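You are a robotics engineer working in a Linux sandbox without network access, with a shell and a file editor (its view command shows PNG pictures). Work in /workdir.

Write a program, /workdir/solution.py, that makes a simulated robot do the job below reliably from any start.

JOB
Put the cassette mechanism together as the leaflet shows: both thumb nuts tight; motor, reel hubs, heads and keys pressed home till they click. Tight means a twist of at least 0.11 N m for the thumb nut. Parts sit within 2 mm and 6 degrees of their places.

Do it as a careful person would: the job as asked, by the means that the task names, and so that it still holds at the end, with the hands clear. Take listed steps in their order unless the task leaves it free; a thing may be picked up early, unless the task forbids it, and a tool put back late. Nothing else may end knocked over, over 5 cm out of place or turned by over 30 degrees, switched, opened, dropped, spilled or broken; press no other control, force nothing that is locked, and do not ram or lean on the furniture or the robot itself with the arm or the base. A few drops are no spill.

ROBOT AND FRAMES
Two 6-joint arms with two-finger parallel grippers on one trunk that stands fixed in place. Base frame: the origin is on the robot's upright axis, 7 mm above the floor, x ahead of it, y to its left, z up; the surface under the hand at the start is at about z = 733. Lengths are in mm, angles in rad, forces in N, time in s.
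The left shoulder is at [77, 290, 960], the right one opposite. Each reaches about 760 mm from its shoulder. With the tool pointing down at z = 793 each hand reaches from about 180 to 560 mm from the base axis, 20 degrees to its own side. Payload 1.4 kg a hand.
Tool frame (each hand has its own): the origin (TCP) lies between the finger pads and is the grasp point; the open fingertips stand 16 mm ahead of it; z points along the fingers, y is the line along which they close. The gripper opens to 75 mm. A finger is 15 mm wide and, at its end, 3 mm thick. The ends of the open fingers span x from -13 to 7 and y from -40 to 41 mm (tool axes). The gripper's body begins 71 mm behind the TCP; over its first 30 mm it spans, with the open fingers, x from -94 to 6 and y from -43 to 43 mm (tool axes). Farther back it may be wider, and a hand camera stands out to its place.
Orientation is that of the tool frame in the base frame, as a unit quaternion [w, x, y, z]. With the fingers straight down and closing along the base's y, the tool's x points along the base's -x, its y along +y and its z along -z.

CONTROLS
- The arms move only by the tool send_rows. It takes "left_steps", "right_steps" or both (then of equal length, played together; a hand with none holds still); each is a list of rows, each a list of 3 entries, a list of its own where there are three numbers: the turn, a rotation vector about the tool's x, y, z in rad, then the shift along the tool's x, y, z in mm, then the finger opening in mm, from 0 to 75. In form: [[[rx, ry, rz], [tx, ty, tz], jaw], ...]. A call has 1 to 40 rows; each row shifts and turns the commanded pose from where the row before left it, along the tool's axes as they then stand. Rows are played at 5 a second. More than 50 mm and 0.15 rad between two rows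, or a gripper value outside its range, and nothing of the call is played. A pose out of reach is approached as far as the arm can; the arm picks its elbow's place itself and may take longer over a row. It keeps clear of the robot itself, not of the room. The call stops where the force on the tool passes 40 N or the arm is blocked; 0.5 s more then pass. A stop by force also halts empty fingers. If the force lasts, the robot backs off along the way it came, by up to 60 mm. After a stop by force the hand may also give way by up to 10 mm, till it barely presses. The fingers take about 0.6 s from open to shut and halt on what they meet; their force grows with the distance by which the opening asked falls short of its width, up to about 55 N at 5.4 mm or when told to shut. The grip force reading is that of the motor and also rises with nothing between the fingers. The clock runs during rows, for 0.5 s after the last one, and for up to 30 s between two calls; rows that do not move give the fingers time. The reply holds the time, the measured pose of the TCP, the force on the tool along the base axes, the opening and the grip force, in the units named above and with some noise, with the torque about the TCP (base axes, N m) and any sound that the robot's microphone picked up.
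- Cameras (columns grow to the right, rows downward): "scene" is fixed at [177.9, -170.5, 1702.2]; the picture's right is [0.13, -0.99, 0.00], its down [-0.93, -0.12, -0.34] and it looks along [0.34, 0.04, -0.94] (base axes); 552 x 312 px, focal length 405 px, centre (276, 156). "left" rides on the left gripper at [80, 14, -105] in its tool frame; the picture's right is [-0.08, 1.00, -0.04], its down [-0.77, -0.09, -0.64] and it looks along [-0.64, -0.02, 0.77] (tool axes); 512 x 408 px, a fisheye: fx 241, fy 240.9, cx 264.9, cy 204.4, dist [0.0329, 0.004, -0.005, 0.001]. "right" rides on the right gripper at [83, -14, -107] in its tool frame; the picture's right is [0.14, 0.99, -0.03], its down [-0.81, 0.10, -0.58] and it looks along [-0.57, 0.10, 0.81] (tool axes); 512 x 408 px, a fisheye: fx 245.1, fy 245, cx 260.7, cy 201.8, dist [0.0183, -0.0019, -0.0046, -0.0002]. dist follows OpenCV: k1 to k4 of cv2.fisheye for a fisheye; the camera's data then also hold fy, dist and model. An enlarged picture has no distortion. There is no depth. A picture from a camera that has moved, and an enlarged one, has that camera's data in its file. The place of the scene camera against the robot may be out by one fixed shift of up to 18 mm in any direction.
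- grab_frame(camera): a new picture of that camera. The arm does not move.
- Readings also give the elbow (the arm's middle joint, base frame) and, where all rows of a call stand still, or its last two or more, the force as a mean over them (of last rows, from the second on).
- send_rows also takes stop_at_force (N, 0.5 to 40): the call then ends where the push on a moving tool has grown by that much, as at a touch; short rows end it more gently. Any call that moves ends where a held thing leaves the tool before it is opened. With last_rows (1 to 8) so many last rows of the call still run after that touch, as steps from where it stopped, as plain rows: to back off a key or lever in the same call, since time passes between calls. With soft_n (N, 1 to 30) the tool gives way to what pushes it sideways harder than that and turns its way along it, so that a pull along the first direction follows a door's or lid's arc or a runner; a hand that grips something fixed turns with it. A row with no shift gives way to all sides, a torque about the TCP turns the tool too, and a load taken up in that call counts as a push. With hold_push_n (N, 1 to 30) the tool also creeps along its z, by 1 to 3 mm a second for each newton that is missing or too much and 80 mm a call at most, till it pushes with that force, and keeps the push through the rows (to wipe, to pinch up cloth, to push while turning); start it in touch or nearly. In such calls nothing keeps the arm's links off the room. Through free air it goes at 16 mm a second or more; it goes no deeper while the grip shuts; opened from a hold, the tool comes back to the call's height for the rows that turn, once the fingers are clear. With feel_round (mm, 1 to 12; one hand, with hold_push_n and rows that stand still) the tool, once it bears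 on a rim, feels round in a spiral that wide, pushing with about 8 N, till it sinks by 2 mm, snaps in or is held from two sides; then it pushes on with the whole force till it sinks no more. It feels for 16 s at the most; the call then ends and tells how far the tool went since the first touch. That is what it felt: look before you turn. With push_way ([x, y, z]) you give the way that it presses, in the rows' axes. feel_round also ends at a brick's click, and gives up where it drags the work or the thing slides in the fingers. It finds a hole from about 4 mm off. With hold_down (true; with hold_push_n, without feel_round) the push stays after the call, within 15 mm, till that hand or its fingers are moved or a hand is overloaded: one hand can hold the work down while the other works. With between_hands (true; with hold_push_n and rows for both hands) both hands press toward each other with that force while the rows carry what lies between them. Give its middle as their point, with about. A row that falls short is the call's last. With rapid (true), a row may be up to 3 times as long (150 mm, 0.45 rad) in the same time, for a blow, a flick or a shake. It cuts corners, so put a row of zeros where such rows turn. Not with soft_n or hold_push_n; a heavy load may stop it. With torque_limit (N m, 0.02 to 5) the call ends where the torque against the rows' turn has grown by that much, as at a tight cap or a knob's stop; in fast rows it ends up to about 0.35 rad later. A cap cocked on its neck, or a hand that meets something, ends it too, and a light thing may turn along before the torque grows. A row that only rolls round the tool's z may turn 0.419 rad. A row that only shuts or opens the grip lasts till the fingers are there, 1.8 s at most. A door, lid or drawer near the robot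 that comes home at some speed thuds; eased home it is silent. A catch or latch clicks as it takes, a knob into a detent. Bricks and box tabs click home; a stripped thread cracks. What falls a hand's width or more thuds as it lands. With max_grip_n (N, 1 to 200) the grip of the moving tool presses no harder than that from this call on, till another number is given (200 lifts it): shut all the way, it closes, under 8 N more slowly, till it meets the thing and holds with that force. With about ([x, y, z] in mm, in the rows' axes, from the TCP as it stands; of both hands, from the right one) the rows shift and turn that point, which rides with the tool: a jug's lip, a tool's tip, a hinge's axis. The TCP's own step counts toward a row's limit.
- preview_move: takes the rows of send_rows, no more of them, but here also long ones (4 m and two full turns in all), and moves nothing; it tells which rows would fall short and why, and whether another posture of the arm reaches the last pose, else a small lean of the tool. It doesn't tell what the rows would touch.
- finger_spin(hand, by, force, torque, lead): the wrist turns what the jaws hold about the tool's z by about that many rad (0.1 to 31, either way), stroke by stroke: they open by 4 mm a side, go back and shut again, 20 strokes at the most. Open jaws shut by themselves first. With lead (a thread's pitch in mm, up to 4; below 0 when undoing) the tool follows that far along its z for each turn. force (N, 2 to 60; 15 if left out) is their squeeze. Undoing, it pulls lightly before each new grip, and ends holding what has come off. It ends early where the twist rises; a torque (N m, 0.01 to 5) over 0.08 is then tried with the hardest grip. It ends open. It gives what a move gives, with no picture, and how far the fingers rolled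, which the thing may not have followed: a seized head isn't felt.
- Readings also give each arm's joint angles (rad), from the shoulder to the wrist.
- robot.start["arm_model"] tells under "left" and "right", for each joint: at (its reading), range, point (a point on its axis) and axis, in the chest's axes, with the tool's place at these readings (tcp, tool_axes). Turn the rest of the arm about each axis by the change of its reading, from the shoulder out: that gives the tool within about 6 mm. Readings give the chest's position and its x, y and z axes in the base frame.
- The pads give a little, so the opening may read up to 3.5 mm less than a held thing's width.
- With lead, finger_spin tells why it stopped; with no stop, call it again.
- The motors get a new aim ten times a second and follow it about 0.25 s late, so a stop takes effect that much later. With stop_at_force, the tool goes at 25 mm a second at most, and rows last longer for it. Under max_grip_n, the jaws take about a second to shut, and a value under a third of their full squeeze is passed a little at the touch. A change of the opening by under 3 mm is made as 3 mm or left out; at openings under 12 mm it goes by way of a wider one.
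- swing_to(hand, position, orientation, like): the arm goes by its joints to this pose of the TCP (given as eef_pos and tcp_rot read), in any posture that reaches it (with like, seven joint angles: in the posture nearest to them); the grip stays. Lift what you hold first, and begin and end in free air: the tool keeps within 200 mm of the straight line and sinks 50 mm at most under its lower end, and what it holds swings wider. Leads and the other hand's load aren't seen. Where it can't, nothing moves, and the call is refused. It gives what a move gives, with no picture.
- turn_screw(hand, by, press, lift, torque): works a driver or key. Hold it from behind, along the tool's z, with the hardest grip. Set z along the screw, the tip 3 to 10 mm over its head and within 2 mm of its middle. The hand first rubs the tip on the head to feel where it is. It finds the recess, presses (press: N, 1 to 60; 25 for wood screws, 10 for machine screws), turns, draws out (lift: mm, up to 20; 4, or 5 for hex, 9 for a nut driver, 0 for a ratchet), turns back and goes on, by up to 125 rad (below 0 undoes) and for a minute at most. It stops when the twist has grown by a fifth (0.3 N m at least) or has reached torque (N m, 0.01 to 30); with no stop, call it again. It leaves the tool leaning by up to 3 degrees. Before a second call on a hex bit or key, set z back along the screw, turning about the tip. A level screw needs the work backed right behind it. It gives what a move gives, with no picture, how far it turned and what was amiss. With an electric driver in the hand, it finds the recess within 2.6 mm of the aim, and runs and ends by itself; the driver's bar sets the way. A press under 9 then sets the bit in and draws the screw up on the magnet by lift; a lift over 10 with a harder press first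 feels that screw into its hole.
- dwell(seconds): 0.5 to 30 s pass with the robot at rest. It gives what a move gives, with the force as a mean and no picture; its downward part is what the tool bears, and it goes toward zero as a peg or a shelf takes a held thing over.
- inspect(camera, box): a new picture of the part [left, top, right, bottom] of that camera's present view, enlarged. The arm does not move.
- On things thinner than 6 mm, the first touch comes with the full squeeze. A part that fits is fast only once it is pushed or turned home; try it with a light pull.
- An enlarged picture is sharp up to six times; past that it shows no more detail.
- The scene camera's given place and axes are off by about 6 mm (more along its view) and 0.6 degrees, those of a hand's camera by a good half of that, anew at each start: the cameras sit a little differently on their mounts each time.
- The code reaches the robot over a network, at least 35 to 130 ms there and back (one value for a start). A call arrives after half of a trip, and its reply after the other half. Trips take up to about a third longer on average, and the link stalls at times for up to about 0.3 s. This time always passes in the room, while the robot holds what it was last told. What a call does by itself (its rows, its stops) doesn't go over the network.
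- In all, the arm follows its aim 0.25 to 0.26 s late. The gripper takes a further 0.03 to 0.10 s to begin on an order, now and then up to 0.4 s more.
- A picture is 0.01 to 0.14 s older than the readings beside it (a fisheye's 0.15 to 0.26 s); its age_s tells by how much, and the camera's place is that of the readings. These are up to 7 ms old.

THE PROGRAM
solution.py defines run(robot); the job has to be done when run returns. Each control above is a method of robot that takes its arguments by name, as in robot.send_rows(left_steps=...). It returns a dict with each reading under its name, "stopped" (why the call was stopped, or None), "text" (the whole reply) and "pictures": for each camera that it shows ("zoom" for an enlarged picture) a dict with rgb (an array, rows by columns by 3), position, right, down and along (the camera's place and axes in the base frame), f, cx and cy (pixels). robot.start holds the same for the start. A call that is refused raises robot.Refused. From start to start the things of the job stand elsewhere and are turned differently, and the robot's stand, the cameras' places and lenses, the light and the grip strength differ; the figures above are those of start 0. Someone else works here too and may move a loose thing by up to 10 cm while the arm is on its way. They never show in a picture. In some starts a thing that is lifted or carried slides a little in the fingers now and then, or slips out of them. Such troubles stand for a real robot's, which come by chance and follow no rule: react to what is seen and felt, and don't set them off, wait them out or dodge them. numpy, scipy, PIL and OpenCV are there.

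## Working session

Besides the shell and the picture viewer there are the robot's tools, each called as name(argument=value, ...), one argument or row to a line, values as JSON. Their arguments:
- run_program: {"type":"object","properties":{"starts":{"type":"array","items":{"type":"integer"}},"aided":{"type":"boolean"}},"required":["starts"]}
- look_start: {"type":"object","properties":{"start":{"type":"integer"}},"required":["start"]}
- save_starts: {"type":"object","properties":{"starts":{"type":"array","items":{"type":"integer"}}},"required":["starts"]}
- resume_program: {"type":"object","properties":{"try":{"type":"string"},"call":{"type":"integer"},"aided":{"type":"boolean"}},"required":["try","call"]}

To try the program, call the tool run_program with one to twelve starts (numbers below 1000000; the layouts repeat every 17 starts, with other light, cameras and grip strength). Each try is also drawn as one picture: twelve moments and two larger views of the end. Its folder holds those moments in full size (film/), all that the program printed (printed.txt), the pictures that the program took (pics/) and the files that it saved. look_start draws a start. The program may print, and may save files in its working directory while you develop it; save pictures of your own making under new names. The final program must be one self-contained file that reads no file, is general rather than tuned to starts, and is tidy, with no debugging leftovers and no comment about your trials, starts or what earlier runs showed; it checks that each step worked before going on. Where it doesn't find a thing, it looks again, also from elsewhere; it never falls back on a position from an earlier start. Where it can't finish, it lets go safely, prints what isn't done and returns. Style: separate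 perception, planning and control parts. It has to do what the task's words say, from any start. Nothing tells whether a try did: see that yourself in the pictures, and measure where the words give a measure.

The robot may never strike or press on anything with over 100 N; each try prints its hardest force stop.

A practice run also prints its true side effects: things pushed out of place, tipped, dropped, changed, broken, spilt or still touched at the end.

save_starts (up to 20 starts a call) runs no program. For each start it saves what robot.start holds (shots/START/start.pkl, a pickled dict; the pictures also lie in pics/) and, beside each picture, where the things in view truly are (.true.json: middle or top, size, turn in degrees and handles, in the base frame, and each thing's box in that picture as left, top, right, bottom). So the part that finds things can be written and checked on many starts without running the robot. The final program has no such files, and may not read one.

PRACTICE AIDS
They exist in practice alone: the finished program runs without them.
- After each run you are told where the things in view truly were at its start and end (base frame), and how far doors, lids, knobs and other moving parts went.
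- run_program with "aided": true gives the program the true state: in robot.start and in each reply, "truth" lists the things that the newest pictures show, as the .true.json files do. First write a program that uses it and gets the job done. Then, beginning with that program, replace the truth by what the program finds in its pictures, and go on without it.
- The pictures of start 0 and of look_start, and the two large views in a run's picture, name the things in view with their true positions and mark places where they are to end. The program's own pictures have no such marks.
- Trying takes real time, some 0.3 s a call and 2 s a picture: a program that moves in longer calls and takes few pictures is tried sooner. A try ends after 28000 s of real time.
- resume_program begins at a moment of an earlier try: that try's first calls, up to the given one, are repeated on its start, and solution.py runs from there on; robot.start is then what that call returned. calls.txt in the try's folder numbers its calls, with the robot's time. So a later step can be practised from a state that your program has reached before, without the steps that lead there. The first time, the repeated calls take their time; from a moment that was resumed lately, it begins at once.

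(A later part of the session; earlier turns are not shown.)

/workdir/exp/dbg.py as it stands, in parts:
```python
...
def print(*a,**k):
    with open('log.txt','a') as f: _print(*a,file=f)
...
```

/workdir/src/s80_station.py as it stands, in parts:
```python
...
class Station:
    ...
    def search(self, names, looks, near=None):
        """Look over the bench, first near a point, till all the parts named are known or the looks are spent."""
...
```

```bash
cd /workdir && cat src/s80*.py && cat exp/dbg.py exp/e16.py
```

```text
# =====================================================================================
# CONTROL: moving about the bench and looking round
# =====================================================================================


def raised_posture(hand, place, yaw):
    side = SIDES[hand]
    return backward(hand, pose(rot(side * yaw * EZ) @ rot(-0.45 * EY) @ TOOL_DOWN, np.multiply(place, (1, side, 1))))


class Station:
    """The two arms with their cameras at the bench. One arm works at a time, while the other waits aside."""

    OVERVIEW = {hand: raised_posture(hand, (330, 330, 1040), -0.35) for hand in SIDES}
    ASIDE = {hand: raised_posture(hand, (290, 450, 1040), 0.3) for hand in SIDES}

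    def __init__(self, robot):
        start = robot.start
        self.calibration = Calibration({hand: inv(read_tool(start, hand)) @ camera_frame(start["pictures"][hand])
                                        for hand in SIDES})
        self.arms = {hand: Arm(robot, hand, self.calibration) for hand in SIDES}
        self.cameras = {hand: Camera(robot, arm) for hand, arm in self.arms.items()}
        self.at_work = set(SIDES)
        self.bench = self.lookouts = None

    def room(self, without=None):
        return Room(self.bench, self.calibration, without)

    def travel(self, hand, goal, held=None):
        """Go to a posture by a clear route."""
        for other in self.at_work - {hand}:
            self.step_aside(other)
        self.at_work.add(hand)
        self._go(hand, goal, held)

    def step_aside(self, hand):
        self._go(hand, self.ASIDE[hand])
        self.at_work.discard(hand)

    def _go(self, hand, goal, held=None):
        arm = self.arms[hand]
        load = apply(inv(arm.tool) @ held.frame, held.kind.plain.corners[::3]) if held else ()
        route = self.room(held).route(hand, arm.joints, goal, arm.opening, load)
        if route is None:
            raise Setback(f"the {hand} arm has no clear way")
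        arm.go(route + [goal])

    def set_bench(self, behind=None, leaflet=None):
        """Take the bench to be where the calibration has it; an unseen leaflet is taken to stand close behind."""
        self.bench = Bench(self.calibration.chassis, self.calibration.scale, leaflet)
        if leaflet is None:
            self.bench.leaflet = Fit(leaflet_frame(self.bench, behind), 0, 0, 0, None, 1.55)
        room = self.room()
        self.lookouts = {hand: Lookouts(hand, room) for hand in SIDES}

    def get_bearings(self):
        """Find the board, and learn the errors of both arms by looking at the chassis from many sides."""
        for hand, arm in self.arms.items():
            arm.go([self.OVERVIEW[hand]])
        self.calibration.chassis = find_board([camera.whole() for camera in self.cameras.values()])
        for hand, arm in self.arms.items():
            arm.go([self.ASIDE[hand]])
        self.at_work.clear()
        self.set_bench(behind=70)
        for hand in sorted(SIDES, key=lambda hand: np.linalg.norm(ARM_BASE[hand] - self.bench.frame[:3, 3])):
            self._calibrate(hand)

    def _calibrate(self, hand):
        arm, calibration = self.arms[hand], self.calibration
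        visited, sightings, fingers = [], 0, 0
        while sightings < 9 or fingers < 2:
            if len(visited) > 18:
                raise Setback(f"the {hand} camera can't make out the chassis and its own fingers")
            middle, lookouts = apply(calibration.chassis, CHASSIS_MIDDLE), self.lookouts[hand]
            costs = lookouts.costs(middle, (330, 260, 180)[sightings % 3], (0.75, 0.6)[sightings % 2])
            if visited:
                costs -= 2.5 * np.linalg.norm(lookouts.joints[:, None] - visited, axis=2).min(1)
            visited.append(lookouts.joints[costs.argmin()])
            arm.opening = 75 - 20 * (fingers == 1)
            self.travel(hand, visited[-1])
            if fingers < 2:
                fingers += self._sight_fingers(hand)
            view = self.cameras[hand].view(middle, 135 if sightings else 190)
            seen = find_chassis(view, self.bench.chassis.scaled(calibration.scale / self.bench.scale), calibration.chassis)
            if seen.support > 0.55 and seen.count > 120:
                calibration.add(hand, arm.posture, inv(view.frame) @ seen.frame)
                sightings += 1
                if sightings in (1, 3, 9):
                    calibration.solve()
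                    self.set_bench(behind=115)

    def _sight_fingers(self, hand):
        arm = self.arms[hand]
        view = self.cameras[hand].view(apply(arm.tool, (0, 0, 0)), 25 + 0.6 * arm.width)
        seen = find_fingers(view, arm.tool, arm.width)
        if seen.support > 0.6:
            doubt = np.linalg.inv(seen.information) + np.linalg.inv(stiffness(0.002, 0.15))
            self.calibration.finger_fits.append(
                (hand, inv(view.frame) @ seen.frame, np.linalg.cholesky(np.linalg.inv(doubt)).T))
        return seen.support > 0.6

    def views_of(self, point, radius, distance, normal=EZ):
        """Views of a point of a surface from one lookout after another, each from a new side."""
        eyes = []
        while True:
            options = []
            for hand in SIDES:
                lookouts = self.lookouts[hand]
                costs = lookouts.costs(point, distance, 0.65, normal) + 1.5 * (hand not in self.at_work)
                costs += 0.4 * np.abs(lookouts.joints - self.arms[hand].joints).max(1)
                for eye in eyes:
                    costs += 6 * np.exp(8 * (unit(lookouts.cameras[:, :3, 3] - point) @ unit(eye - point) - 1))
                options.append((costs.min(), hand, costs.argmin()))
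            _, hand, best = min(options)
            self.arms[hand].opening = 75
            self.travel(hand, self.lookouts[hand].joints[best])
            view = self.cameras[hand].view(point, radius)
            eyes.append(view.eye)
            yield view

    def read_leaflet(self):
        """Find the leaflet, and read from it in which order the keys go."""
        views, guess = [], leaflet_frame(self.bench, 170)
        for view in itertools.islice(self.views_of(apply(guess, (0, 150, 0)), 330, 480, guess[:3, 2]), 8):
            views = views[-1:] + [view]
            leaflet = find_leaflet(views, self.bench)
            if leaflet.support > 0.55 and leaflet.count > 200:
                break
        else:
            raise Setback("the leaflet wasn't found")
        self.set_bench(leaflet=leaflet)
        drawing = apply(leaflet.frame, leaflet.scale * Model(top_view_solids()).middle)
        orders = []
        for view in itertools.islice(self.views_of(drawing, 75, 280, leaflet.frame[:3, 2]), 8):
            order = read_key_order(view, leaflet)
            if order and order in orders:
                return order
            orders.append(order)
        raise Setback("the order of the keys couldn't be read from the leaflet")

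    def missing(self, names):
        """Which of the parts named aren't known for sure."""
        return Counter(names) - Counter(part.kind.name for part in self.bench.parts if part.sure)

    def search(self, names, looks, near=None):
        """Look over the bench, first near a point, till all the parts named are known or the looks are spent."""
        bench = self.bench
        grid = np.stack(np.meshgrid(np.arange(-540, 541, 24), np.arange(-264, 313, 24), [BOARD_TOP]), -1).reshape(-1, 3)
        cells = apply(bench.frame, bench.scale * (grid + np.r_[BOARD_MIDDLE, 0]))
        on_leaflet = apply(inv(bench.leaflet.frame), cells)
        cells = cells[bench.on_table(cells) & (cells[:, 0] > np.where(np.abs(cells[:, 1]) < 440, 150, 70))
                      & ((np.abs(on_leaflet[:, 0]) > LEAFLET_SIZE[0] / 2) | (on_leaflet[:, 2] > 0))]
        chance = np.exp(-np.maximum(bench.beyond_board(cells) - 50, 0) / 25)
        if near is not None:
            chance *= 0.02 + np.exp(-(np.linalg.norm(cells - near, axis=1) / 110) ** 2)
        covers, tried = {}, []
        for hand, lookouts in self.lookouts.items():
            distance, slope, off = lookouts.sight(cells)
            covers[hand] = ((distance < 350) & (off < 0.47)) * np.clip((slope - 0.5) / 0.25, 0, 1).astype(np.float32)
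        for look in range(looks):
            if not self.missing(names):
                return
            gains = {hand: covers[hand] @ chance * (1 if hand in self.at_work else 0.6) for hand in SIDES}
            hand = max(gains, key=lambda hand: gains[hand].max())
            camera, lookouts, best = self.cameras[hand], self.lookouts[hand], gains[hand].argmax()
            self.arms[hand].opening = 75
            self.travel(hand, lookouts.joints[best])
            view = camera.view(apply(camera.frame, 100 * Lookouts.BEST_SIGHT), 62)
            spots = unexplained_spots(view, bench)
            likely = (bench.beyond_board(spots) < 70 + 8 * look) & bench.on_table(spots)
            if near is None and look < 10:
                likely &= ~bench.on_chassis(spots)
            for spot in spots[likely & view.shows_well(spots)][:20]:
                if self.missing(names) and sum(np.linalg.norm(spot - other) < 12 for other in tried) < 2 + look // 5:
                    tried.append(spot)
                    self._identify(camera, view, spot, bench.kinds[names[0]] if len(set(names)) == 1 else None)
            chance *= 1 - 0.92 * covers[hand][best] * view.shows_well(cells)
            covers[hand][np.linalg.norm(lookouts.cameras[:, :3, 3] - view.eye, axis=1) < 70] *= 0.6

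    def _identify(self, camera, view, spot, lost):
        """Look closely at a spot of a wide view, and note the part that lies there."""
        bench = self.bench
        there = [part for part in bench.parts if not part.seat and part.kind.plain.hides(
            apply(inv(part.frame), view.eye), apply(inv(part.frame), [2 * spot - view.eye]), 2)[0]]
        if any(part.sure for part in there):
            return
        bench.parts = [part for part in bench.parts if part not in there]
        for large in (True, False):
            found = recognise(view if large else camera.view(spot, 42), bench, spot,
                              [kind for kind in bench.kinds.values() if kind.large == large], lost)
            others = [part for part in bench.parts if part.sure and part.kind.large <= large]
            if found and all(np.linalg.norm(found.middle - other.middle) > 10 for other in others):
                there.append(found)
                if found.likeness > 0.7:
                    break
        bench.parts += sorted(there, key=lambda part: part.likeness)[-1:]

    def look_again(self, part):
        """Look closely at where a part should lie, and note what lies there in its stead; that may be None."""
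        bench, found = self.bench, []
        bench.parts.remove(part)
        kinds = [kind for kind in bench.kinds.values() if kind.large == part.kind.large]
        for view in itertools.islice(self.views_of(part.middle, part.kind.model.radius + 25, 200), 3):
            seen = recognise(view, bench, part.middle, kinds, part.kind)
            if seen:
                seen.likeness += 0.15 * any(seen.agrees_with(other) for other in found)
                found.append(seen)
                if seen.likeness > 0.62:
                    break
        best = max(found, key=lambda part: part.likeness, default=None)
        bench.parts += [best] if best else []
        return best

    def check(self, part):
        """Look from a few sides how far a part stands proud of its place; if it isn't seen there, it counts as loose."""
        bench, radius = self.bench, part.kind.model.radius + 20
        self.refind_chassis()
        place = pose(part.frame[:3, :3], apply(bench.frame, part.seat.place))
        for view in itertools.islice(self.views_of(part.middle, radius, 200), 4):
            seen = refind_lying(view.among(bench.things(part, sure=True), part.middle, radius), part.kind, place)
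            proud = standing(view, part.kind, seen.frame, place, 4)
            if seen.support > 0.5 and proud is not None:
                return proud
        part.seat, part.fast = None, False
        part.doubt()
        raise Setback(f"the {part.kind.name} isn't in its seat")

    def refind_chassis(self):
        """Look whether the board has slid."""
        bench = self.bench
        middle = apply(bench.frame, CHASSIS_MIDDLE)
        for view in itertools.islice(self.views_of(middle, 135, 260), 3):
            view.screens += [(part.kind.plain, part.frame, 1.0) for part in bench.parts if part.seat]
            seen = find_chassis(view, bench.chassis, bench.frame)
            if seen.support > 0.55 and seen.count > 100:
                return bench.slide(seen.frame, 1)

    def withdraw(self):
        """Take both hands clear of the work."""
        for hand in sorted(self.at_work):
            with contextlib.suppress(Setback):
                self.step_aside(hand)


import pickle, time, os, traceback, glob
np.set_printoptions(precision=2,suppress=True,linewidth=170)
LIMIT=5000; _print=print; SEATS=[]; START=int((os.getcwd().split('start')+['-1'])[1])
def print(*a,**k):
    with open('log.txt','a') as f: _print(*a,file=f)
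class Spy:
    def __init__(s,robot):
        s.robot=robot; s.start=robot.start; s.Refused=robot.Refused; s.n=0; s.truth={}; s.r=robot.start; s.note(robot.start); s.verbose=False
    def note(s,r):
        for t in r.get('truth') or []:
            L=s.truth.setdefault(t['name'],[])
            L[:]=[u for u in L if np.linalg.norm(np.subtract(u['centre'],t['centre']))>6 and t['name'] in('reel gear','thumb nut','reel hub')]+[t]
        if 'truth' in r: s.fresh=r['truth']
    def __getattr__(s,name):
        def call(**k):
            if os.path.exists('/workdir/STOP') or os.path.exists('STOP') or s.r.get('time',0)>LIMIT: raise RuntimeError('stopped by me')
            s.n+=1; r=getattr(s.robot,name)(**k); s.note(r)
            if 'time' in r:
                s.r=r
                odd=[l for l in r['text'].split('\n') if not l.startswith(('left_','left joints','right_','right joints','time','chest','head','stops so far'))]
                if odd or r['stopped']: print(f'   #{s.n} REPLY',r['stopped'],odd)
            return r
        return call
def overlay(view,items,name):
    im=view.rgb[...,::-1].copy()
    for k,(m,T) in enumerate(items):
        px=np.round(outline(view,m,T)[1]).astype(int); im[px[:,1],px[:,0]]=[(255,0,255),(255,255,0),(0,0,255)][k%3]
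    os.makedirs('ov',exist_ok=True); cv2.putText(im,f'{SPY.n} {name}',(3,14),0,.5,(0,255,255),1); cv2.imwrite(f'ov/{SPY.n:04d}_{name.split()[0]}.jpg',im,[1,93])
def st(a,b): return step_between(a,b)/[DEG,DEG,DEG,1,1,1]
def say(*a): print(f"#{SPY.n} t={SPY.r.get('time',0):.0f} cpu={time.process_time():.0f}",*a,flush=True)
def state(S):
    c=S.calibration; b=S.bench
    return dict(mounts=c.given_mounts,errors=c.errors,chassis=c.chassis,scale=c.scale,leaflet=tuple(b.leaflet),frame=b.frame,
      parts=[(p.kind.name,p.frame,p.seat and tuple(p.seat),p.likeness) for p in b.parts],lens={h:k.lens for h,k in S.cameras.items()},
      arms={h:(a.command,a.play,a.opening) for h,a in S.arms.items()},at_work=S.at_work,truth=SPY.truth)
TN={'motor':'drive motor'}
def truth_off(name,mid):
    L=SPY.truth.get(TN.get(name,name+' cap'*('key' in name)),[])
    if not L: return None
    t=min(L,key=lambda t:np.linalg.norm(mid-t['centre'])); return mid-t['centre'],t['tilt']
def keep(name,**k):
    os.makedirs('dump',exist_ok=True)
    for a,v in k.items():
        if isinstance(v,View): k[a]=dict(png=cv2.imencode('.png',v.rgb)[1],f=v.focal,cx=v.centre[0]+.5,cy=v.centre[1]+.5,frame=v.frame,width=getattr(v,'width',75),tool=getattr(v,'tool',None))
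    pickle.dump(k,open(f'dump/{SPY.n:04d}_{name}.pkl','wb'))
def wrap_fn(name):
    def deco(f):
        old=globals()[name]; globals()[name]=lambda *a,**k: f(old,*a,**k)
    return deco
def wrap_m(cls,name):
    def deco(f):
        old=getattr(cls,name); setattr(cls,name,lambda *a,**k: f(old,*a,**k))
    return deco
@wrap_m(Camera,'view')
def _(old,s,*a):
    v=old(s,*a); v.width=s.arm.width; v.tool=s.arm.tool; return v
@wrap_fn('unexplained_spots')
def _(old,v,b):
    NT[0]+=1
    if NT[0]>40: raise RuntimeError('too many tiles')
    sp=old(v,b); w=copy.copy(v); w.rgb=v.rgb.copy()
    for k,p in enumerate(v.project(sp).astype(int)): cv2.circle(w.rgb,tuple(map(int,p)),14,(255,0,0),1); cv2.putText(w.rgb,str(k),(int(p[0])+12,int(p[1])-8),0,.4,(255,0,0),1)
    overlay(w,[],'tile'); keep('tile',view=v,parts=[(p.kind.name,p.frame) for p in b.parts]); say('tile',len(sp)); return sp
@wrap_fn('recognise')
def _(old,v,b,spot,kinds,*a):
    if not kinds: return None
    p=old(v,b,spot,kinds,*a)
    if p or kinds[0].name!='deck plate':
        keep('spot',view=v,spot=spot,kinds=[k.name for k in kinds],parts=[(q.kind.name,q.frame) for q in b.parts],got=p and (p.kind.name,p.frame))
        sup=p and round(p.likeness,2)
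        overlay(v,[(p.kind.model,p.frame)] if p else [],f'spot {p and p.kind.name} {sup}')
        say('  spot',spot.round(),*((p.kind.name,sup,'up',p.frame[2,:3],truth_off(p.kind.name,p.middle)) if p else ()))
    return p
def save(S,order,name='state'):
    os.makedirs('st',exist_ok=True); pickle.dump(dict(state(S),order=order,calls=SPY.n),open(f'st/{SPY.n:04d}_{name}.pkl' if name!='state' else 'state.pkl','wb'))
def load(robot):
    """resume: pick the saved state whose readings match"""
    import glob
    for f in sorted(glob.glob('/workdir/runs/*/st/*.pkl'),reverse=True):
        d=pickle.load(open(f,'rb'))
        if abs(d['time']-robot.start['time'])<.3 and all(np.abs(np.subtract(d['pos'][h],robot.start[h+'_eef_pos'])).max()<.5 for h in SIDES): break
    else:
        f=[f for f in sorted(glob.glob(f'/workdir/runs/{FROM}_start{START}/st/*.pkl')) if pickle.load(open(f,'rb'))['time']<robot.start['time']][-1]; d=pickle.load(open(f,'rb')); d['arms']=None
    print('resumed',f); robot.start['pictures']=d['lens']; S=Station(robot); c=S.calibration
    c.given_mounts,c.errors,c.chassis,c.scale=d['mounts'],d['errors'],d['frame'],d['scale']; S.set_bench(leaflet=Fit(*d['leaflet'])); b=S.bench
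    seats(d['order'],b.scale)
    for n,f,s,l in d['parts']: b.parts.append(Part(b.kinds[n],f,l)); b.parts[-1].seat=s and min((q for q in SEATS if q.kind==n),key=lambda q:np.linalg.norm(q.place-s[1])); b.parts[-1].fast=d['fast'][len(b.parts)-1] if 'fast' in d else bool(s)
    for h,a in S.arms.items(): a.command,a.play,a.opening=d['arms'][h] if d['arms'] else (a.joints,a.play,a.width)
    S.at_work=d['at_work']; SPY.n=d['calls']; SPY.truth=d['truth']
    return S,d['order']
_state=state
def state(S): 
    d=dict(_state(S),fast=[p.fast for p in S.bench.parts],time=SPY.r['time'],pos={h:SPY.r[h+'_eef_pos'] for h in SIDES})
    d['lens']={h:dict(l,rgb=np.broadcast_to(np.uint8(0),l['rgb'].shape)[...,:0]) for h,l in d['lens'].items()}; return d
for _n in ('refind_lying','refind_held'):
    @wrap_fn(_n)
    def _(old,v,k,T,*a,_n=_n):
        r=old(v,k,T,*a); overlay(v,[(k.plain,r.frame),v.screens[0][:2]],f'{_n[7:]} {k.name} {r.support:.2f}'); keep(_n,view=v,kind=k.name,guess=T,got=r.frame)
        d=r.frame[:3,3]-T[:3,3]
        if 'lying' in _n or np.abs(st(T,r.frame)).max()>.4: say('  ',_n[7:],round(r.support,2),(d@v.tool[:3,:3]).round(1),(rotvec(r.frame@inv(T))@v.tool[:3,:3]/DEG).round())
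        return r
@wrap_m(Handling,'_see_seat')
def _(old,s,close,place):
    c0=s.chassis; F=[]; f0=globals()['fit']
    def spy(*a,**k): r=f0(*a,**k); F.append((a[0],r)); return r
    globals()['fit']=spy
    try: off=old(s,close,place)
    finally:
        globals()['fit']=f0
        if F and len(F[-1][0])>1: overlay(F[-1][0][1],[(s.bench.chassis,F[-1][1].frame)],f'seat {F[-1][1].support:.2f}')
    keep('seat',view=F[-1][0][0],kind=s.part.kind.name,seat=s.chassis@place,got=s.part.frame,chassis=s.chassis,wide=F[-1][0][1]); cam=inv(s.chassis@place)@s.camera.frame; a=heading(cam[:3,3]); 
    say('   seat',round(F[-1][1].support,2),'ch',st(c0@place,s.chassis@place)[3:].round(1),'OFF',rot(-a*EZ)@off[:3,3],(rotvec(off)/DEG).round(1)); return off
@wrap_m(Arm,'descend')
def _(old,s,T,*a):
    old(s,T,*a); a[0]==15 or say('   desc',(s.tool[:3,3]-T[:3,3]).round(1),'Fz',s.force[2])
@wrap_m(Arm,'sink')
def _(old,s,*a):
    T=s.tool; old(s,*a); say('   sink',(s.tool[:3,3]-T[:3,3]).round(1),'F',s.force)
@wrap_m(Handling,'wiggle')
def _(old,s,*a):
    T=s.arm.tool; old(s,*a); say('   wiggle',a[0],(s.arm.tool[:3,3]-T[:3,3]).round(1),'F',s.arm.force)
@wrap_m(Arm,'set_fingers')
def _(old,s,o,**k):
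    T=s.tool; old(s,o,**k); say('   fingers',round(o,1),'->',s.width,(s.tool[:3,3]-T[:3,3]).round(1))
@wrap_m(Arm,'pushing')
def _(old,s,p,f,*a):
    if -f[2]%4==2 and -f[2]>10: say('   push',-f[2],'tool',s.tool[:3,3],'F',s.force)
    return old(s,p,f,*a)
@wrap_m(CarryPlanner,'plan')
def _(old,s,T,*a):
    r=old(s,T,*a); say('PLAN',s.kind.name,T[:3,3],r and (r.hand,round(r.width,1),round(r.opening,1),'cost',round(r.cost,1),'tilt',round(np.arccos(-(T@r.grasp)[2,2])/DEG*(1 if (T@r.grasp)[2,0]<0 else -1)),None if r.release is None else (r.release[:3,3].round(),round(np.arccos(-r.release[2,2])/DEG)))); return r
@wrap_m(Handling,'check')
def _(old,s):
    r=old(s); say('   CHECK proud',r and round(r,2),'fast',s.part.fast,'truth',[t['centre'] for t in getattr(SPY,'fresh',[]) if t['name'].startswith(TN.get(s.part.kind.name,s.part.kind.name))]); return r
@wrap_m(Arm,'turn_against')
def _(old,s,*a):
    T=s.tool; r=old(s,*a); say('   turn',r,round(-rotvec(s.tool@inv(T))[2]/DEG),'F',s.force,'Mz',SPY.r[s.hand+'_wrist_torque'][2],'z',round(s.tool[2,3],1)); return r
@wrap_m(FetchPlanner,'plan')
def _(old,s,*a):
    r=old(s,*a); say('FETCH',r and (r.hand,round(r.width,1),round(r.cost,1),Rotation.from_matrix((s.part.frame@r.grasp)[:3,:3]@TOOL_DOWN).as_euler('ZXY',True).round())); return r
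@wrap_m(Station,'check')
def _(old,s,p):
    r=old(s,p); say('   FARCHECK',r); return r
@wrap_m(Handling,'lift')
def _(old,s):
    say('   nearness 0 grip',SPY.r[s.arm.hand+'_finger_force']); old(s)
@wrap_m(Step,'complete')
def _(old,s):
    k=[q is s.seat for q in SEATS].index(True)
    if not glob.glob('st/*'): save(s.station,ORDER); save(s.station,ORDER,'survey')
    say('=====',k,s.seat.kind); old(s); save(s.station,ORDER,f'seat{k}')
@wrap_m(Step,'_plan')
def _(old,s,p):
    save(s.station,ORDER,'plan'); return old(s,p)
ORDER=[]
@wrap_fn('seats')
def _(old,order,scale):
    ORDER[:]=order; SEATS[:]=old(order,scale); say('order',order,scale); return list(SEATS)
def begin(robot):
    global SPY
    SPY=Spy(robot)
    if robot.start['time']>1: return load(SPY)
    S=Station(SPY); S.get_bearings(); c=S.calibration; say(c.chassis[:3,3],c.scale)
    order=S.read_leaflet(); say(order); SEATS[:]=seats(order,S.bench.scale); names=[s.kind for s in SEATS]
    S.search(names,16); say('surveyed; missing',S.missing(names))
    for h in list(S.at_work): S.step_aside(h)
    save(S,order); save(S,order,'survey'); return S,order
@wrap_fn('find_leaflet')
def _(old,vs,b):
    r=old(vs,b); say('leaflet',round(r.support,2),round(r.count),round(r.scale,3),st(b.frame,r.frame)); keep('leaf',view=vs[-1],frame=b.frame,scale=b.scale)
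    overlay(vs[-1],[(Model(leaflet_solids(),3).scaled(r.scale),r.frame)],'leaf'); return r
MAXFAIL=12; NF=[0]; NT=[0]
@wrap_m(Step,'_recover')
def _(old,s,*a):
    NF[0]+=1
    if NF[0]>MAXFAIL or s.mishaps>=7 or s.searches>2: raise RuntimeError('too many setbacks')
    old(s,*a)
@wrap_m(Step,'_carry')
def _(old,s,p):
    s.carries=getattr(s,'carries',0)+1
    if s.carries>11: raise RuntimeError('too many carries')
    old(s,p)
_run=run
def run(robot):
    global SPY
    try:
        if robot.start['time']<1:
            SPY=Spy(robot); _run(SPY)
        else:
            S,order=begin(robot)
            try:
                for s in SEATS:
                    if not any(p.seat is s and (p.fast or s.hold=='loose') for p in S.bench.parts): Step(S,s).complete()
            except Setback as e: print('Stopped',e)
            S.withdraw()
    except Exception: say(traceback.format_exc())
    say('END'); _print(*[l.strip()[:150] for l in open('log.txt') if 'trying again' in l or 'Stopped' in l or 'Error' in l or 'END' in l][-8:],sep='\n')
```

```bash
cd /workdir && grep -n "heard:" runs/03[0-3]*/log.txt | sed -e 's/.*heard: //' | cut -c1-80 | sort | uniq -c | sort -rn | head -30; grep -l "heard: pop" runs/*/log.txt; grep -c . runs/033*/log.txt
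```

```text
     57 snap']
      2 pop']
runs/029_start39/log.txt
runs/029_start45/log.txt
runs/030_start42/log.txt
runs/033_start53/log.txt
runs/033_start51/log.txt:719
runs/033_start53/log.txt:711
runs/033_start54/log.txt:366
runs/033_start57/log.txt:686
runs/033_start58/log.txt:729
runs/033_start60/log.txt:664
```

```bash
cd /workdir && for r in 029_start39 029_start45 030_start42 033_start53; do echo == $r; awk '/===== 4/,/===== 5/' runs/$r/log.txt | grep -v "desc\|held\|lying" | cut -c1-170 | tail -42; done
```

```text
== 029_start39
#305 t=528 cpu=120 PLAN motor [457.56 -31.67 753.19] ('right', np.float64(29.5), np.float64(39.5), 'cost', np.float64(1.3), 'tilt', 15, None)
#311 t=539 cpu=120    fingers 0 -> 28.2 [-0.6  0.   1.8]
#312 t=542 cpu=120    wiggle 6 [ 1.1 -2.7 -1.5] F [-1.9 -0.6  2.8]
#313 t=543 cpu=120    push 10.0 tool [453.44 -36.69 778.01] F [-1.8 -1.3  6.7]
#314 t=544 cpu=120    push 14.0 tool [453.12 -37.21 777.42] F [-7.3 -2.7 11.3]
#315 t=545 cpu=120    push 18.0 tool [453.09 -37.91 777.1 ] F [-3.2 -3.5 16.1]
#316 t=546 cpu=120    push 22.0 tool [451.87 -37.36 776.67] F [-1.5 -2.2 19.9]
#317 t=547 cpu=120    push 26.0 tool [451.   -38.09 776.1 ] F [-3.2  0.  23.8]
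#318 t=548 cpu=120    push 30.0 tool [447.86 -39.8  771.33] F [-0.6  0.3 26.8]
#319 t=549 cpu=120    push 34.0 tool [447.18 -39.82 769.28] F [ 3.3  1.1 30.9]
#323 t=553 cpu=120    fingers 34.7 -> 35.0 [-0.6 -0.6 -0.8]
#326 t=555 cpu=121    seat 0.58 ch [ 0.9  0.5 -0.6] OFF [-0.55  0.64  0.72] [ 0.1  0.2 -0.2]
#326 t=555 cpu=121    CHECK proud 1.63 fast False truth [[457.0, -32.0, 769.0]]
#326 t=555 cpu=121 PLAN motor [457.83 -31.51 753.19] ('right', np.float64(29.5), np.float64(39.5), 'cost', np.float64(1.3), 'tilt', 15, None)
#332 t=566 cpu=121    fingers 0 -> 28.2 [0.4 0.4 0.5]
#333 t=569 cpu=121    wiggle 6 [ 0.5 -2.  -0.5] F [5.  3.3 5. ]
#334 t=570 cpu=121    push 10.0 tool [453.53 -35.42 778.54] F [1.6 1.3 8.5]
#335 t=571 cpu=121    push 14.0 tool [453.24 -36.46 777.87] F [-4.6 -1.8 11.8]
#336 t=572 cpu=121    push 18.0 tool [452.02 -35.42 777.13] F [-6.2 -3.3 16.8]
#337 t=573 cpu=121    push 22.0 tool [451.96 -35.87 776.89] F [ 1.   0.6 20.1]
#338 t=574 cpu=121    push 26.0 tool [450.28 -37.25 774.7 ] F [ 1.9  0.7 24.1]
#339 t=575 cpu=121    push 30.0 tool [449.22 -37.98 773.2 ] F [ 3.   2.  27.8]
#340 t=576 cpu=121    push 34.0 tool [447.36 -39.3  769.64] F [ 4.6  2.7 31.2]
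#344 t=581 cpu=121    fingers 34.7 -> 35.0 [-0.5 -0.4 -0.5]
#347 t=583 cpu=122    seat 0.6 ch [ 0.4  1.5 -0.6] OFF [-0.93  0.62  1.07] [ 0.2  0.2 -0.3]
#347 t=583 cpu=122    CHECK proud 2.42 fast False truth [[458.0, -31.0, 769.0]]
#347 t=583 cpu=122 PLAN motor [457.94 -31.05 753.19] ('right', np.float64(29.5), np.float64(39.5), 'cost', np.float64(1.3), 'tilt', 15, None)
#353 t=593 cpu=122    fingers 0 -> 28.2 [-0.2 -0.5  1.3]
#354 t=596 cpu=122    wiggle 6 [ 0.8 -2.4 -0.9] F [1.2 0.8 4.6]
#355 t=597 cpu=122    push 10.0 tool [453.9  -36.01 778.08] F [2.6 1.4 9.6]
#356 t=598 cpu=122    push 14.0 tool [454.06 -37.11 777.79] F [-4.3 -3.1 11.8]
#357 t=599 cpu=122    push 18.0 tool [453.43 -36.74 777.35] F [ 1.4  0.8 15.2]
#358 t=600 cpu=122    push 22.0 tool [452.59 -37.82 776.59] F [-3.6 -1.9 20.1]
#359 t=601 cpu=122    push 26.0 tool [450.37 -38.03 774.68] F [ 0.1 -0.5 23.7]
#360 t=602 cpu=122    push 30.0 tool [447.46 -39.   770.2 ] F [-1.8 -0.4 27.5]
#361 t=603 cpu=122    push 34.0 tool [446.97 -38.9  769.78] F [ 4.1  2.1 30. ]
   #364 REPLY None ['heard: snap']
#365 t=607 cpu=122    fingers 34.7 -> 35.0 [-0.3 -0.1  0.1]
#368 t=609 cpu=123    seat 0.57 ch [ 0.5  0.3 -0.6] OFF [-0.81  0.73 -0.21] [ 0.   0.2 -0.1]
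#368 t=609 cpu=123    CHECK proud 0.82 fast False truth [[457.0, -32.0, 768.0]]
motor: fitted
#368 t=609 cpu=123 ===== 5 flywheel
== 029_start45
#188 t=329 cpu=62 PLAN motor [264.59 337.41 740.49] ('left', np.float64(28.0), np.float64(38.0), 'cost', np.float64(1.3), 'tilt', 1, None)
#194 t=344 cpu=62    fingers 0 -> 26.4 [-0.9 -0.3 -0.1]
#194 t=344 cpu=62    nearness 1.5 grip 57.8
#200 t=355 cpu=62    seat 0.65 ch [-1.3 -0.3  0.2] OFF [-2.1   1.7  15.36] [-0.  -0.   0.1]
#204 t=360 cpu=63    seat 0.67 ch [-0.3 -0.3  0.2] OFF [-0.09  0.22  6.88] [-0.1 -0.  -0. ]
#205 t=362 cpu=63    sink [-0.5 -1.1 -2.9] F [-0.3  0.8  2.4]
#206 t=365 cpu=63    wiggle 5 [-3.3 -2.2 -4.5] F [-1.3  2.   1.3]
#208 t=365 cpu=63    seat 0.67 ch [1.7 2.7 0.2] OFF [-1.78  0.44 -0.52] [ 0.1 -0.3 -0.3]
#209 t=366 cpu=63    push 10.0 tool [429.99 -38.38 770.88] F [ 2.4 -1.8  8.1]
#210 t=367 cpu=63    push 14.0 tool [429.57 -37.78 770.09] F [-1.8  2.  10.3]
#211 t=368 cpu=63    push 18.0 tool [429.33 -37.71 769.18] F [-0.7  2.5 13.5]
#212 t=369 cpu=63    push 22.0 tool [429.46 -37.84 767.57] F [ 1.1  0.  18.8]
#213 t=370 cpu=63    push 26.0 tool [429.19 -37.4  766.98] F [-1.   3.2 22.7]
#217 t=375 cpu=63    fingers 32.9 -> 33.2 [ 0.6 -0.5  0.5]
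#220 t=377 cpu=64    seat 0.66 ch [1.1 1.6 1. ] OFF [-0.6  -0.31 -0.27] [-0.3 -0.4  0.2]
#220 t=377 cpu=64    CHECK proud 0.77 fast False truth [[435.0, -33.0, 764.0]]
#220 t=377 cpu=64 PLAN motor [434.45 -33.32 747.7 ] ('right', np.float64(28.0), np.float64(38.0), 'cost', np.float64(1.3), 'tilt', 8, None)
#229 t=399 cpu=65    fingers 0 -> 26.4 [-0.5  0.7 -0.4]
#230 t=402 cpu=65    wiggle 6 [ 0.5 -1.3 -0.9] F [-0.5 -0.3  4. ]
#231 t=403 cpu=65    push 10.0 tool [432.73 -38.   770.6 ] F [5.7 4.9 6.9]
#232 t=404 cpu=65    push 14.0 tool [432.35 -38.28 769.43] F [-1.3 -0.2 13.3]
#233 t=405 cpu=65    push 18.0 tool [431.51 -38.02 769.03] F [ 0.2  0.9 16.8]
#234 t=406 cpu=65    push 22.0 tool [431.3  -37.94 768.43] F [ 2.3  1.7 20.8]
#235 t=407 cpu=65    push 26.0 tool [430.81 -38.04 767.64] F [-1.4  0.  23.3]
#236 t=408 cpu=65    push 30.0 tool [428.96 -39.02 765.58] F [-2.6 -1.7 28. ]
#237 t=409 cpu=65    push 34.0 tool [427.02 -40.04 760.93] F [ 2.7  1.6 30.1]
#241 t=414 cpu=65    fingers 32.9 -> 32.4 [-0.2  0.3 -0.9]
#244 t=416 cpu=65    seat 0.67 ch [ 0.2 -0.2 -0.4] OFF [-0.81  0.5   0.51] [-0.3  0.1 -0. ]
#244 t=416 cpu=65    CHECK proud 1.52 fast False truth [[435.0, -33.0, 764.0]]
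#244 t=416 cpu=65 PLAN motor [434.4  -33.23 747.7 ] ('right', np.float64(28.0), np.float64(38.0), 'cost', np.float64(1.3), 'tilt', 8, None)
#252 t=430 cpu=66    fingers 0 -> 26.4 [-0.9  0.2 -0.7]
#253 t=433 cpu=66    wiggle 6 [ 0.3 -0.8 -0.8] F [4.6 3.2 3.1]
#254 t=434 cpu=66    push 10.0 tool [432.12 -39.1  770.75] F [5.3 5.4 7.6]
#255 t=435 cpu=66    push 14.0 tool [431.74 -39.13 769.95] F [ 5.1  4.4 11.3]
#256 t=436 cpu=66    push 18.0 tool [430.97 -38.95 768.86] F [-0.2  0.3 15.4]
   #257 REPLY None ['heard: snap']
   #258 REPLY None ['heard: pop']
#260 t=440 cpu=66    fingers 32.9 -> 32.4 [-0.5 -0.5 -0.6]
#263 t=442 cpu=66    seat 0.68 ch [-1.1  0.4 -0.3] OFF [-0.9   0.39  0.5 ] [-0.3  0.1  0.1]
#263 t=442 cpu=66    CHECK proud 1.57 fast True truth [[435.0, -34.0, 764.0]]
motor: fitted
#263 t=442 cpu=66 ===== 5 flywheel
== 030_start42
#265 t=452 cpu=92    push 30.0 tool [ 516.06 -197.84  774.63] F [-2.5  0.1 25.6]
#266 t=453 cpu=92    push 34.0 tool [ 514.02 -198.44  770.14] F [-0.5  1.3 28.9]
   #270 REPLY None ['heard: snap']
#270 t=458 cpu=92    fingers 34.8 -> 34.3 [-0.3  0.3  0.1]
#273 t=459 cpu=93    seat 0.71 ch [0.5 1.1 0.2] OFF [0.43 0.67 1.18] [-0.  -0.1  0.2]
#273 t=459 cpu=93    CHECK proud 0.89 fast False truth [[523.0, -195.0, 770.0]]
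#273 t=459 cpu=93 PLAN motor [ 523.12 -194.38  756.53] ('right', np.float64(29.8), np.float64(39.8), 'cost', np.float64(1.2), 'tilt', 8, None)
#281 t=474 cpu=93    fingers 0 -> 28.3 [ 0.4 -0.9 -0. ]
#282 t=477 cpu=93    wiggle 6 [ 0.3 -1.6 -1. ] F [-2.2  0.1  3.7]
#284 t=479 cpu=93    push 14.0 tool [ 518.39 -199.32  779.52] F [-5.8 -0.9 10.2]
#285 t=480 cpu=93    push 18.0 tool [ 518.09 -199.25  778.35] F [-6.3 -1.4 16.4]
#286 t=480 cpu=93    push 22.0 tool [ 517.91 -198.36  777.49] F [-3.8 -0.9 18. ]
#287 t=482 cpu=93    push 26.0 tool [ 517.44 -197.02  776.58] F [-4.7 -1.4 23.1]
#288 t=482 cpu=93    push 30.0 tool [ 515.98 -197.8   774.28] F [-0.1  0.2 26.2]
#289 t=483 cpu=93    push 34.0 tool [ 514.24 -198.49  769.47] F [ 1.6  1.3 27.9]
#293 t=488 cpu=93    fingers 34.8 -> 34.3 [ 0.6  0.8 -0.6]
#296 t=490 cpu=94    seat 0.67 ch [-0.5  0.9 -0. ] OFF [0.55 0.72 1.86] [0.5 0.  0. ]
#296 t=490 cpu=94    CHECK proud 1.54 fast False truth [[524.0, -195.0, 770.0]]
#296 t=490 cpu=94 PLAN motor [ 523.42 -194.3   756.53] ('right', np.float64(29.8), np.float64(39.8), 'cost', np.float64(1.2), 'tilt', 8, None)
#304 t=504 cpu=94    fingers 0 -> 28.3 [ 0.1 -0.2 -0.3]
#305 t=507 cpu=94    wiggle 6 [ 0.1 -2.1 -1.2] F [-2.  -0.5  3.1]
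#307 t=509 cpu=94    push 14.0 tool [ 519.18 -197.95  780.43] F [ 3.6  0.4 11.8]
#308 t=510 cpu=94    push 18.0 tool [ 518.68 -197.24  779.03] F [-1.7 -0.8 14.4]
#309 t=511 cpu=94    push 22.0 tool [ 518.7  -197.77  778.06] F [-3.9 -1.7 19.5]
#310 t=512 cpu=94    push 26.0 tool [ 518.31 -197.1   777.15] F [ 0.   0.2 23.1]
#311 t=513 cpu=94    push 30.0 tool [ 516.85 -197.78  774.93] F [-2.4 -0.4 24.6]
#312 t=514 cpu=94    push 34.0 tool [ 514.33 -197.51  769.52] F [-1.8 -0.7 30. ]
#316 t=519 cpu=94    fingers 34.8 -> 34.3 [-0.1  0.1 -0.2]
#319 t=521 cpu=94    seat 0.65 ch [-0.9  0.3 -0.2] OFF [0.68 0.82 1.98] [ 0.4 -0.1 -0. ]
#319 t=521 cpu=94    CHECK proud 1.47 fast False truth [[523.0, -194.0, 770.0]]
#319 t=521 cpu=95 PLAN motor [ 523.57 -194.06  756.53] ('right', np.float64(29.8), np.float64(39.8), 'cost', np.float64(1.2), 'tilt', 8, None)
   #325 REPLY None ['heard: pop']
#325 t=531 cpu=95    fingers 0 -> 28.6 [ 0.1 -0.3 -0.1]
#326 t=534 cpu=95    wiggle 6 [-0.  -1.8 -0.9] F [0.2 0.6 4.9]
#328 t=536 cpu=95    push 14.0 tool [ 518.45 -198.53  779.44] F [ 1.2  0.4 12.7]
#329 t=537 cpu=95    push 18.0 tool [ 518.47 -198.89  778.41] F [-4.9 -1.8 14.2]
   #330 REPLY None ['heard: snap']
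#333 t=541 cpu=95    fingers 34.8 -> 34.6 [-1.  -0.3 -2. ]
#336 t=543 cpu=95    seat 0.66 ch [-0.2  0.7 -0.2] OFF [0.51 0.69 2.  ] [ 0.4 -0.  -0.2]
#336 t=543 cpu=95    CHECK proud 1.61 fast True truth [[524.0, -194.0, 771.0]]
motor: fitted
#336 t=543 cpu=95 ===== 5 flywheel
== 033_start53
#224 t=391 cpu=83 ===== 4 motor
#224 t=391 cpu=83 PLAN motor [307.49  74.49 745.21] ('left', np.float64(28.3), np.float64(38.3), 'cost', np.float64(1.2), 'tilt', -7, None)
#230 t=405 cpu=83    fingers 0 -> 26.2 [-0.1 -0.3  0. ]
#230 t=405 cpu=83    nearness 0 grip 52.9
#236 t=413 cpu=84    seat 0.59 ch [ 5.   5.1 -3.9] OFF [-8.18  2.47 18.4 ] [-0.4 -0.6 -0.3]
#243 t=426 cpu=85    seat 0.58 ch [3.5 1.6 1.3] OFF [-2.86  2.35  7.48] [ 0.   1.  -0.3]
#246 t=429 cpu=85    seat 0.62 ch [-0.7 -0.6  0.4] OFF [ 0.48 -0.42  5.78] [-0.3  0.3 -0.1]
#247 t=431 cpu=85    sink [-0.8  0.4 -3. ] F [-0.7 -0.3  0.8]
#248 t=434 cpu=86    wiggle 5 [-3.1 -1.5 -3.5] F [-6.8  6.7  3.3]
#250 t=434 cpu=86    seat 0.5 ch [-2.3 -2.1 -1.9] OFF [-0.04  0.11  1.36] [ 0.4 -0.2 -0.4]
#252 t=436 cpu=86    push 14.0 tool [508.5  -21.25 772.75] F [ 4.2 -3.1 12.2]
   #253 REPLY None ['heard: snap']
   #254 REPLY None ['heard: pop']
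#256 t=441 cpu=86    fingers 32.8 -> 33.3 [ 1.  -0.5 -0.1]
#259 t=443 cpu=87    seat 0.63 ch [ 0.2 -0.9  0.7] OFF [-0.39 -0.38  1.01] [0.7 0.3 0.1]
#259 t=443 cpu=87    CHECK proud -2.63 fast True truth [[503.0, -18.0, 769.0]]
motor: fitted
#259 t=443 cpu=87 ===== 5 flywheel
```

```bash
cd /workdir && cat > /tmp/mp.py <<'E'
import glob,re,sys
for kind in sys.argv[1:]:
  for f in sorted(glob.glob('runs/02[6-9]*/log.txt')+glob.glob('runs/03*/log.txt')):
    on=False; out=[]
    for l in open(f):
        if '=====' in l:
            if out: print(f.split('/')[1],' '.join(out))
            on=kind in l; out=[]
        if not on: continue
        m=re.search(r"PLAN .*\('(\w+)'.*'tilt', (-?\d+)",l)
        if m: out.append(f'| {m[1][0]}{m[2]}:')
        m=re.search(r'push (\d+)',l)
        if m: out.append(m[1])
        m=re.search(r'wiggle (\d+)',l)
        if m: out.append('w'+m[1])
        m=re.search(r'heard: (.*)\'',l)
        if m: out.append(m[1].upper())
        if re.search(r'fingers [1-9]',l): out.append('o')
    if out: print(f.split('/')[1],' '.join(out))
E
python3 /tmp/mp.py motor; python3 /tmp/mp.py hub | cut -c1-100 | head -30; sed -n 1,324p src/s30*.py | grep -n -i -A14 "motor" | head -90
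```

```text
029_start35 | r-1: w5 10 14 SNAP o
029_start38 | l-9: 10 14 SNAP', 'STOPS SO FAR: 2, THE HARDEST AT 40 N o
029_start39 | l14: 10 14 18 22 26 o | r15: w6 10 14 18 22 26 30 34 SNAP POP o | r15: w6 10 14 18 22 26 30 34 o | r15: w6 10 14 18 22 26 30 34 o | r15: w6 10 14 18 22 26 30 34 o | r15: w6 10 14 18 22 26 30 34 SNAP o
029_start44 | l30: 10 14 18 22 SNAP o
029_start45 | l1: w5 10 14 18 22 26 o | r8: w6 10 14 18 22 26 30 34 o | r8: w6 10 14 18 SNAP POP o
029_start46 | r-2: | r-14: | r16: | r-29: | r39: | l36:
030_start34 | r13: SNAP w5 o
030_start35 | r0: 14 18 SNAP o
030_start37 | r0: 14 18 SNAP o
030_start38 | l-9: w5 14 18 SNAP o
030_start42 | r17: w5 14 18 22 26 o | r8: w6 14 18 22 26 30 34 SNAP o | r8: w6 14 18 22 26 30 34 o | r8: w6 14 18 22 26 30 34 o | r8: POP w6 14 18 SNAP o
033_start51 | r13: w5 14 SNAP o
033_start53 | l-7: w5 14 SNAP POP o
033_start57 | l17: w5 14 18 22 SNAP o
033_start58 | r0: 14 18 SNAP o
033_start60 | l-30: | l-30: | l-30: | l-30: w5 14 SNAP o | l8: w6 14 18 22 26 30 34 o
029_start35 | r7: SNAP o
029_start35 | r7: SNAP o
029_start38 | r15: w5 SNAP', 'STOPS SO FAR: 2, THE HARDEST AT 40 N o
029_start38 | r15: SNAP', 'STOPS SO FAR: 2, THE HARDEST AT 40 N o
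029_start39 | l8: SNAP o
029_start39 | l7: w5 10 14 SNAP o
029_start44 | r22: SNAP o
029_start44 | r-7: w5 10 SNAP o
029_start45 | r7: SNAP w5 o
029_start45 | r-8: SNAP o
030_start34 | r0: SNAP o
030_start34 o o o o o o o o o o o o o
030_start35 | r0: SNAP o
030_start35 | r0: SNAP o
030_start37 | r1: SNAP o
030_start37 | r-30: | r-23: | r-30: | r-23: | r-30: | r-30:
030_start38 | r-8: w5 14 SNAP o
030_start38 | r0: w5 SNAP o
033_start51 o | r22: w5 w10 14 18 SNAP o
033_start51 | r17: o | r17: o | r17: o | r17: o | r17: o | r17: o | r17: o | r17: o | r17: o | r17: 
033_start53 | r-30: | r-30: w5 SNAP o
033_start53 | r22: w5 SNAP o
033_start57 | r30: 14 SNAP o
033_start57 | r22: w5 SNAP o
033_start58 | r0: 14 SNAP o
033_start58 | r0: SNAP o
033_start60 | r22: | r22: SNAP o
033_start60 | r-7: w5 SNAP o
9:MOTOR_RING = (91.75, 19.8)
10-HEAD_SLOTS = [(-30, -52), (0, -52)]
11-KEY_STEMS = [(-46 + 28 * k, -86) for k in range(4)]
12-CHASSIS_MIDDLE, CHASSIS_SIZE = np.array([19.9, -28.8, 0]), np.array([192, 140.5])
13-BOARD_MIDDLE, BOARD_SIZE = np.array([19.5, -57.5]), np.array([715, 301])
14-BOARD_TOP, TABLE_TOP, TABLE_FRONT = -8, -17, -258
15-LEAFLET_SIZE, LEAFLET_LEAN = np.array([420, 303]), 60 * DEG
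16-NUT_PITCH = 0.8
17-DRAWN_KEYS = [(121 + 13.45 * k, 18.5) for k in range(4)]
18-
19-
20-def pin(at, bottom, top, radius=2.0, colour="steel"):
21-    return [drum(radius, bottom, top - 1.6, colour, at, sides=16),
22-            drum(radius, top - 1.6, top, colour, at, radius - 1, sides=16)]
23-
--
33:              drum(17.6, 0, 7, "black", MOTOR_RING, sides=48), mark(circle(15.4, 48, MOTOR_RING), 7, "black")]
34-    solids += [mark(oblong(8.4, 3.2, at), 8.1, "black") for at in HEAD_SLOTS]
35-    for at in KEY_STEMS:
36-        solids += [loft(oblong(14, 14, at), 0, 3, "steel")] + blade(at, 3, 11.45, "steel")
37-    for at in SPINDLES:
38-        solids += pin(at, 0, 27.3)
39-    for at in (CAM_PIN, IDLER_PIN, FLYWHEEL_PIN):
40-        solids += pin(at, 0, 13.6)
41-    for at in POSTS:
42-        solids += [loft(circle(4.55, 6, at, np.pi / 6), 0, 14.75, "brass")] + pin(at, 14.75, 25.9, 2.35, "brass")
43-    return solids + pin(ROLLER_PIN, 8.1, 20.3)
44-
45-
46-def board_solids():
47-    solids = [loft(oblong(*BOARD_SIZE, BOARD_MIDDLE), TABLE_TOP, BOARD_TOP, "green"),
--
104:def motor_solids():
105-    return [drum(15, 0, 22.2, "can", sides=48), drum(15, 22.2, 23.4, "can", upper=14, sides=48),
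106-            mark(circle(13, 48), 23.4, "orange"), drum(4.5, 23.4, 25.8, "brass", upper=3.25),
107-            drum(3.25, 25.8, 28.4, "brass", upper=4.55)]
108-
109-
110-def hub_solids(plain):
111-    spline = loft(oblong(10.95, 1.87), 2, 11, "black", style="smooth")
112-    splines = [] if plain else [moved(spline, turn(k * np.pi / 3 * EZ)) for k in range(3)]
113-    return [drum(8.5, 0, 2, "black"), drum(5.1 if plain else 4.63, 2, 11, "black"), drum(4.63, 11, 12.8, "black"),
114-            drum(4.63, 12.8, 15, "black", upper=3), underside(circle(2.2, 24), 0, "hole")] + splines
115-
116-
117-def roller_solids():
118-    rings = [(circle(3.72, 24), "brass"), (circle(2.88, 24), "hole")]
--
186:        Kind("motor", scale, motor_solids(), [Grip(1, (0, 0, 15), (0, 30, 14))], rests=[EX], lean=30),
187-        Kind("flywheel", scale, flywheel_solids(),
188-             [Grip(1, (0, 0, 9.5), (0, 11, 7), 27), Grip(1, (0, 0, 3), (0, 54, 6))], rests=[EZ, (7, 0, 21.5)], lean=50),
189-        Kind("deck plate", scale, deck_solids(), [Grip(k, (0, 21.5, 6), (25.6, 4.8, 8), 70) for k in (0, 1)], 1, lean=0),
190-        Kind("thumb nut", scale, nut_solids(False), [Grip(1, (0, 0, 7.6), (0, 19.3, 8.8)), ends(7, 12)], 20, nut_solids(True),
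191-             stands=[-EZ, EX], rests=[EZ]),
192-        Kind("reel hub", scale, hub_solids(False),
193-             [Grip(1, (0, 0, 7.9), (0, 10.3, 9.4), 8.5), Grip(1, (0, 0, 1), (0, 17, 2)), ends(4.5, 15)], 6,
194-             hub_solids(True), stands=[-EZ, (10.7, 0, 3.1)], lean=38),
195-        head("erase head", 10.15, 9.4, "maroon"), head("play head", 15, 3.1, "steel"),
196-        Kind("pinch roller", scale, roller_solids(), [Grip(1, (0, 0, 5.5), (0, 14, 11)), ends(10, 11)],
197-             stands=[-EZ, EX], lean=30),
198-        key("record key", 2, "red", [circle(4.03, 24)]), key("play key", 1, "green", [arrow(-3.68, 4.59, 9.28)]),
199-        key("wind key", 1, "steel", [arrow(-6.05, 0, 8.15), arrow(0, 6.05, 8.15)]),
200-        key("stop key", 2, "white", [oblong(7, 7)], "black")]
--
213:             ("motor", MOTOR_RING, 0, 7, 1.2, "click"), ("flywheel", FLYWHEEL_PIN, 0, 13.6, 1.9, "loose"),
214-             ("deck plate", (0, 0), 14.75, 25.9, 1.5, "loose")]
215-    rows += [("thumb nut", at, 16.75, 25.9, 1.9, "thread") for at in POSTS]
216-    rows += [("reel hub", at, 17, 27.3, 1.5, "click") for at in SPINDLES]
217-    rows += [(name, at, 8.1, 14.1, 1.2, "click") for name, at in zip(("erase head", "play head"), HEAD_SLOTS)]
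218-    rows += [("pinch roller", ROLLER_PIN, 8.1, 20.3, 1.9, "loose")]
219-    rows += [(name, at, 3.75, 11.45, 1.4, "click") for name, at in zip(key_order, KEY_STEMS)][::-1]
220-    return [Seat(name, np.r_[at, foot] * scale, (entry - foot) * scale, slack, hold)
221-            for name, at, foot, entry, slack, hold in rows]
222-
223-
224-# A finger's sections in the tool's frame: z, x of the back edge, and y of the inner and outer faces.
225-FINGER = np.array([[15.2, -7.2, -0.08, 3.0], [-11.3, -29.1, 0.72, 7.73], [-38.8, -54.7, 2.6, 19.24]])
226-FINGER_FRONT = 6.5
227-
```

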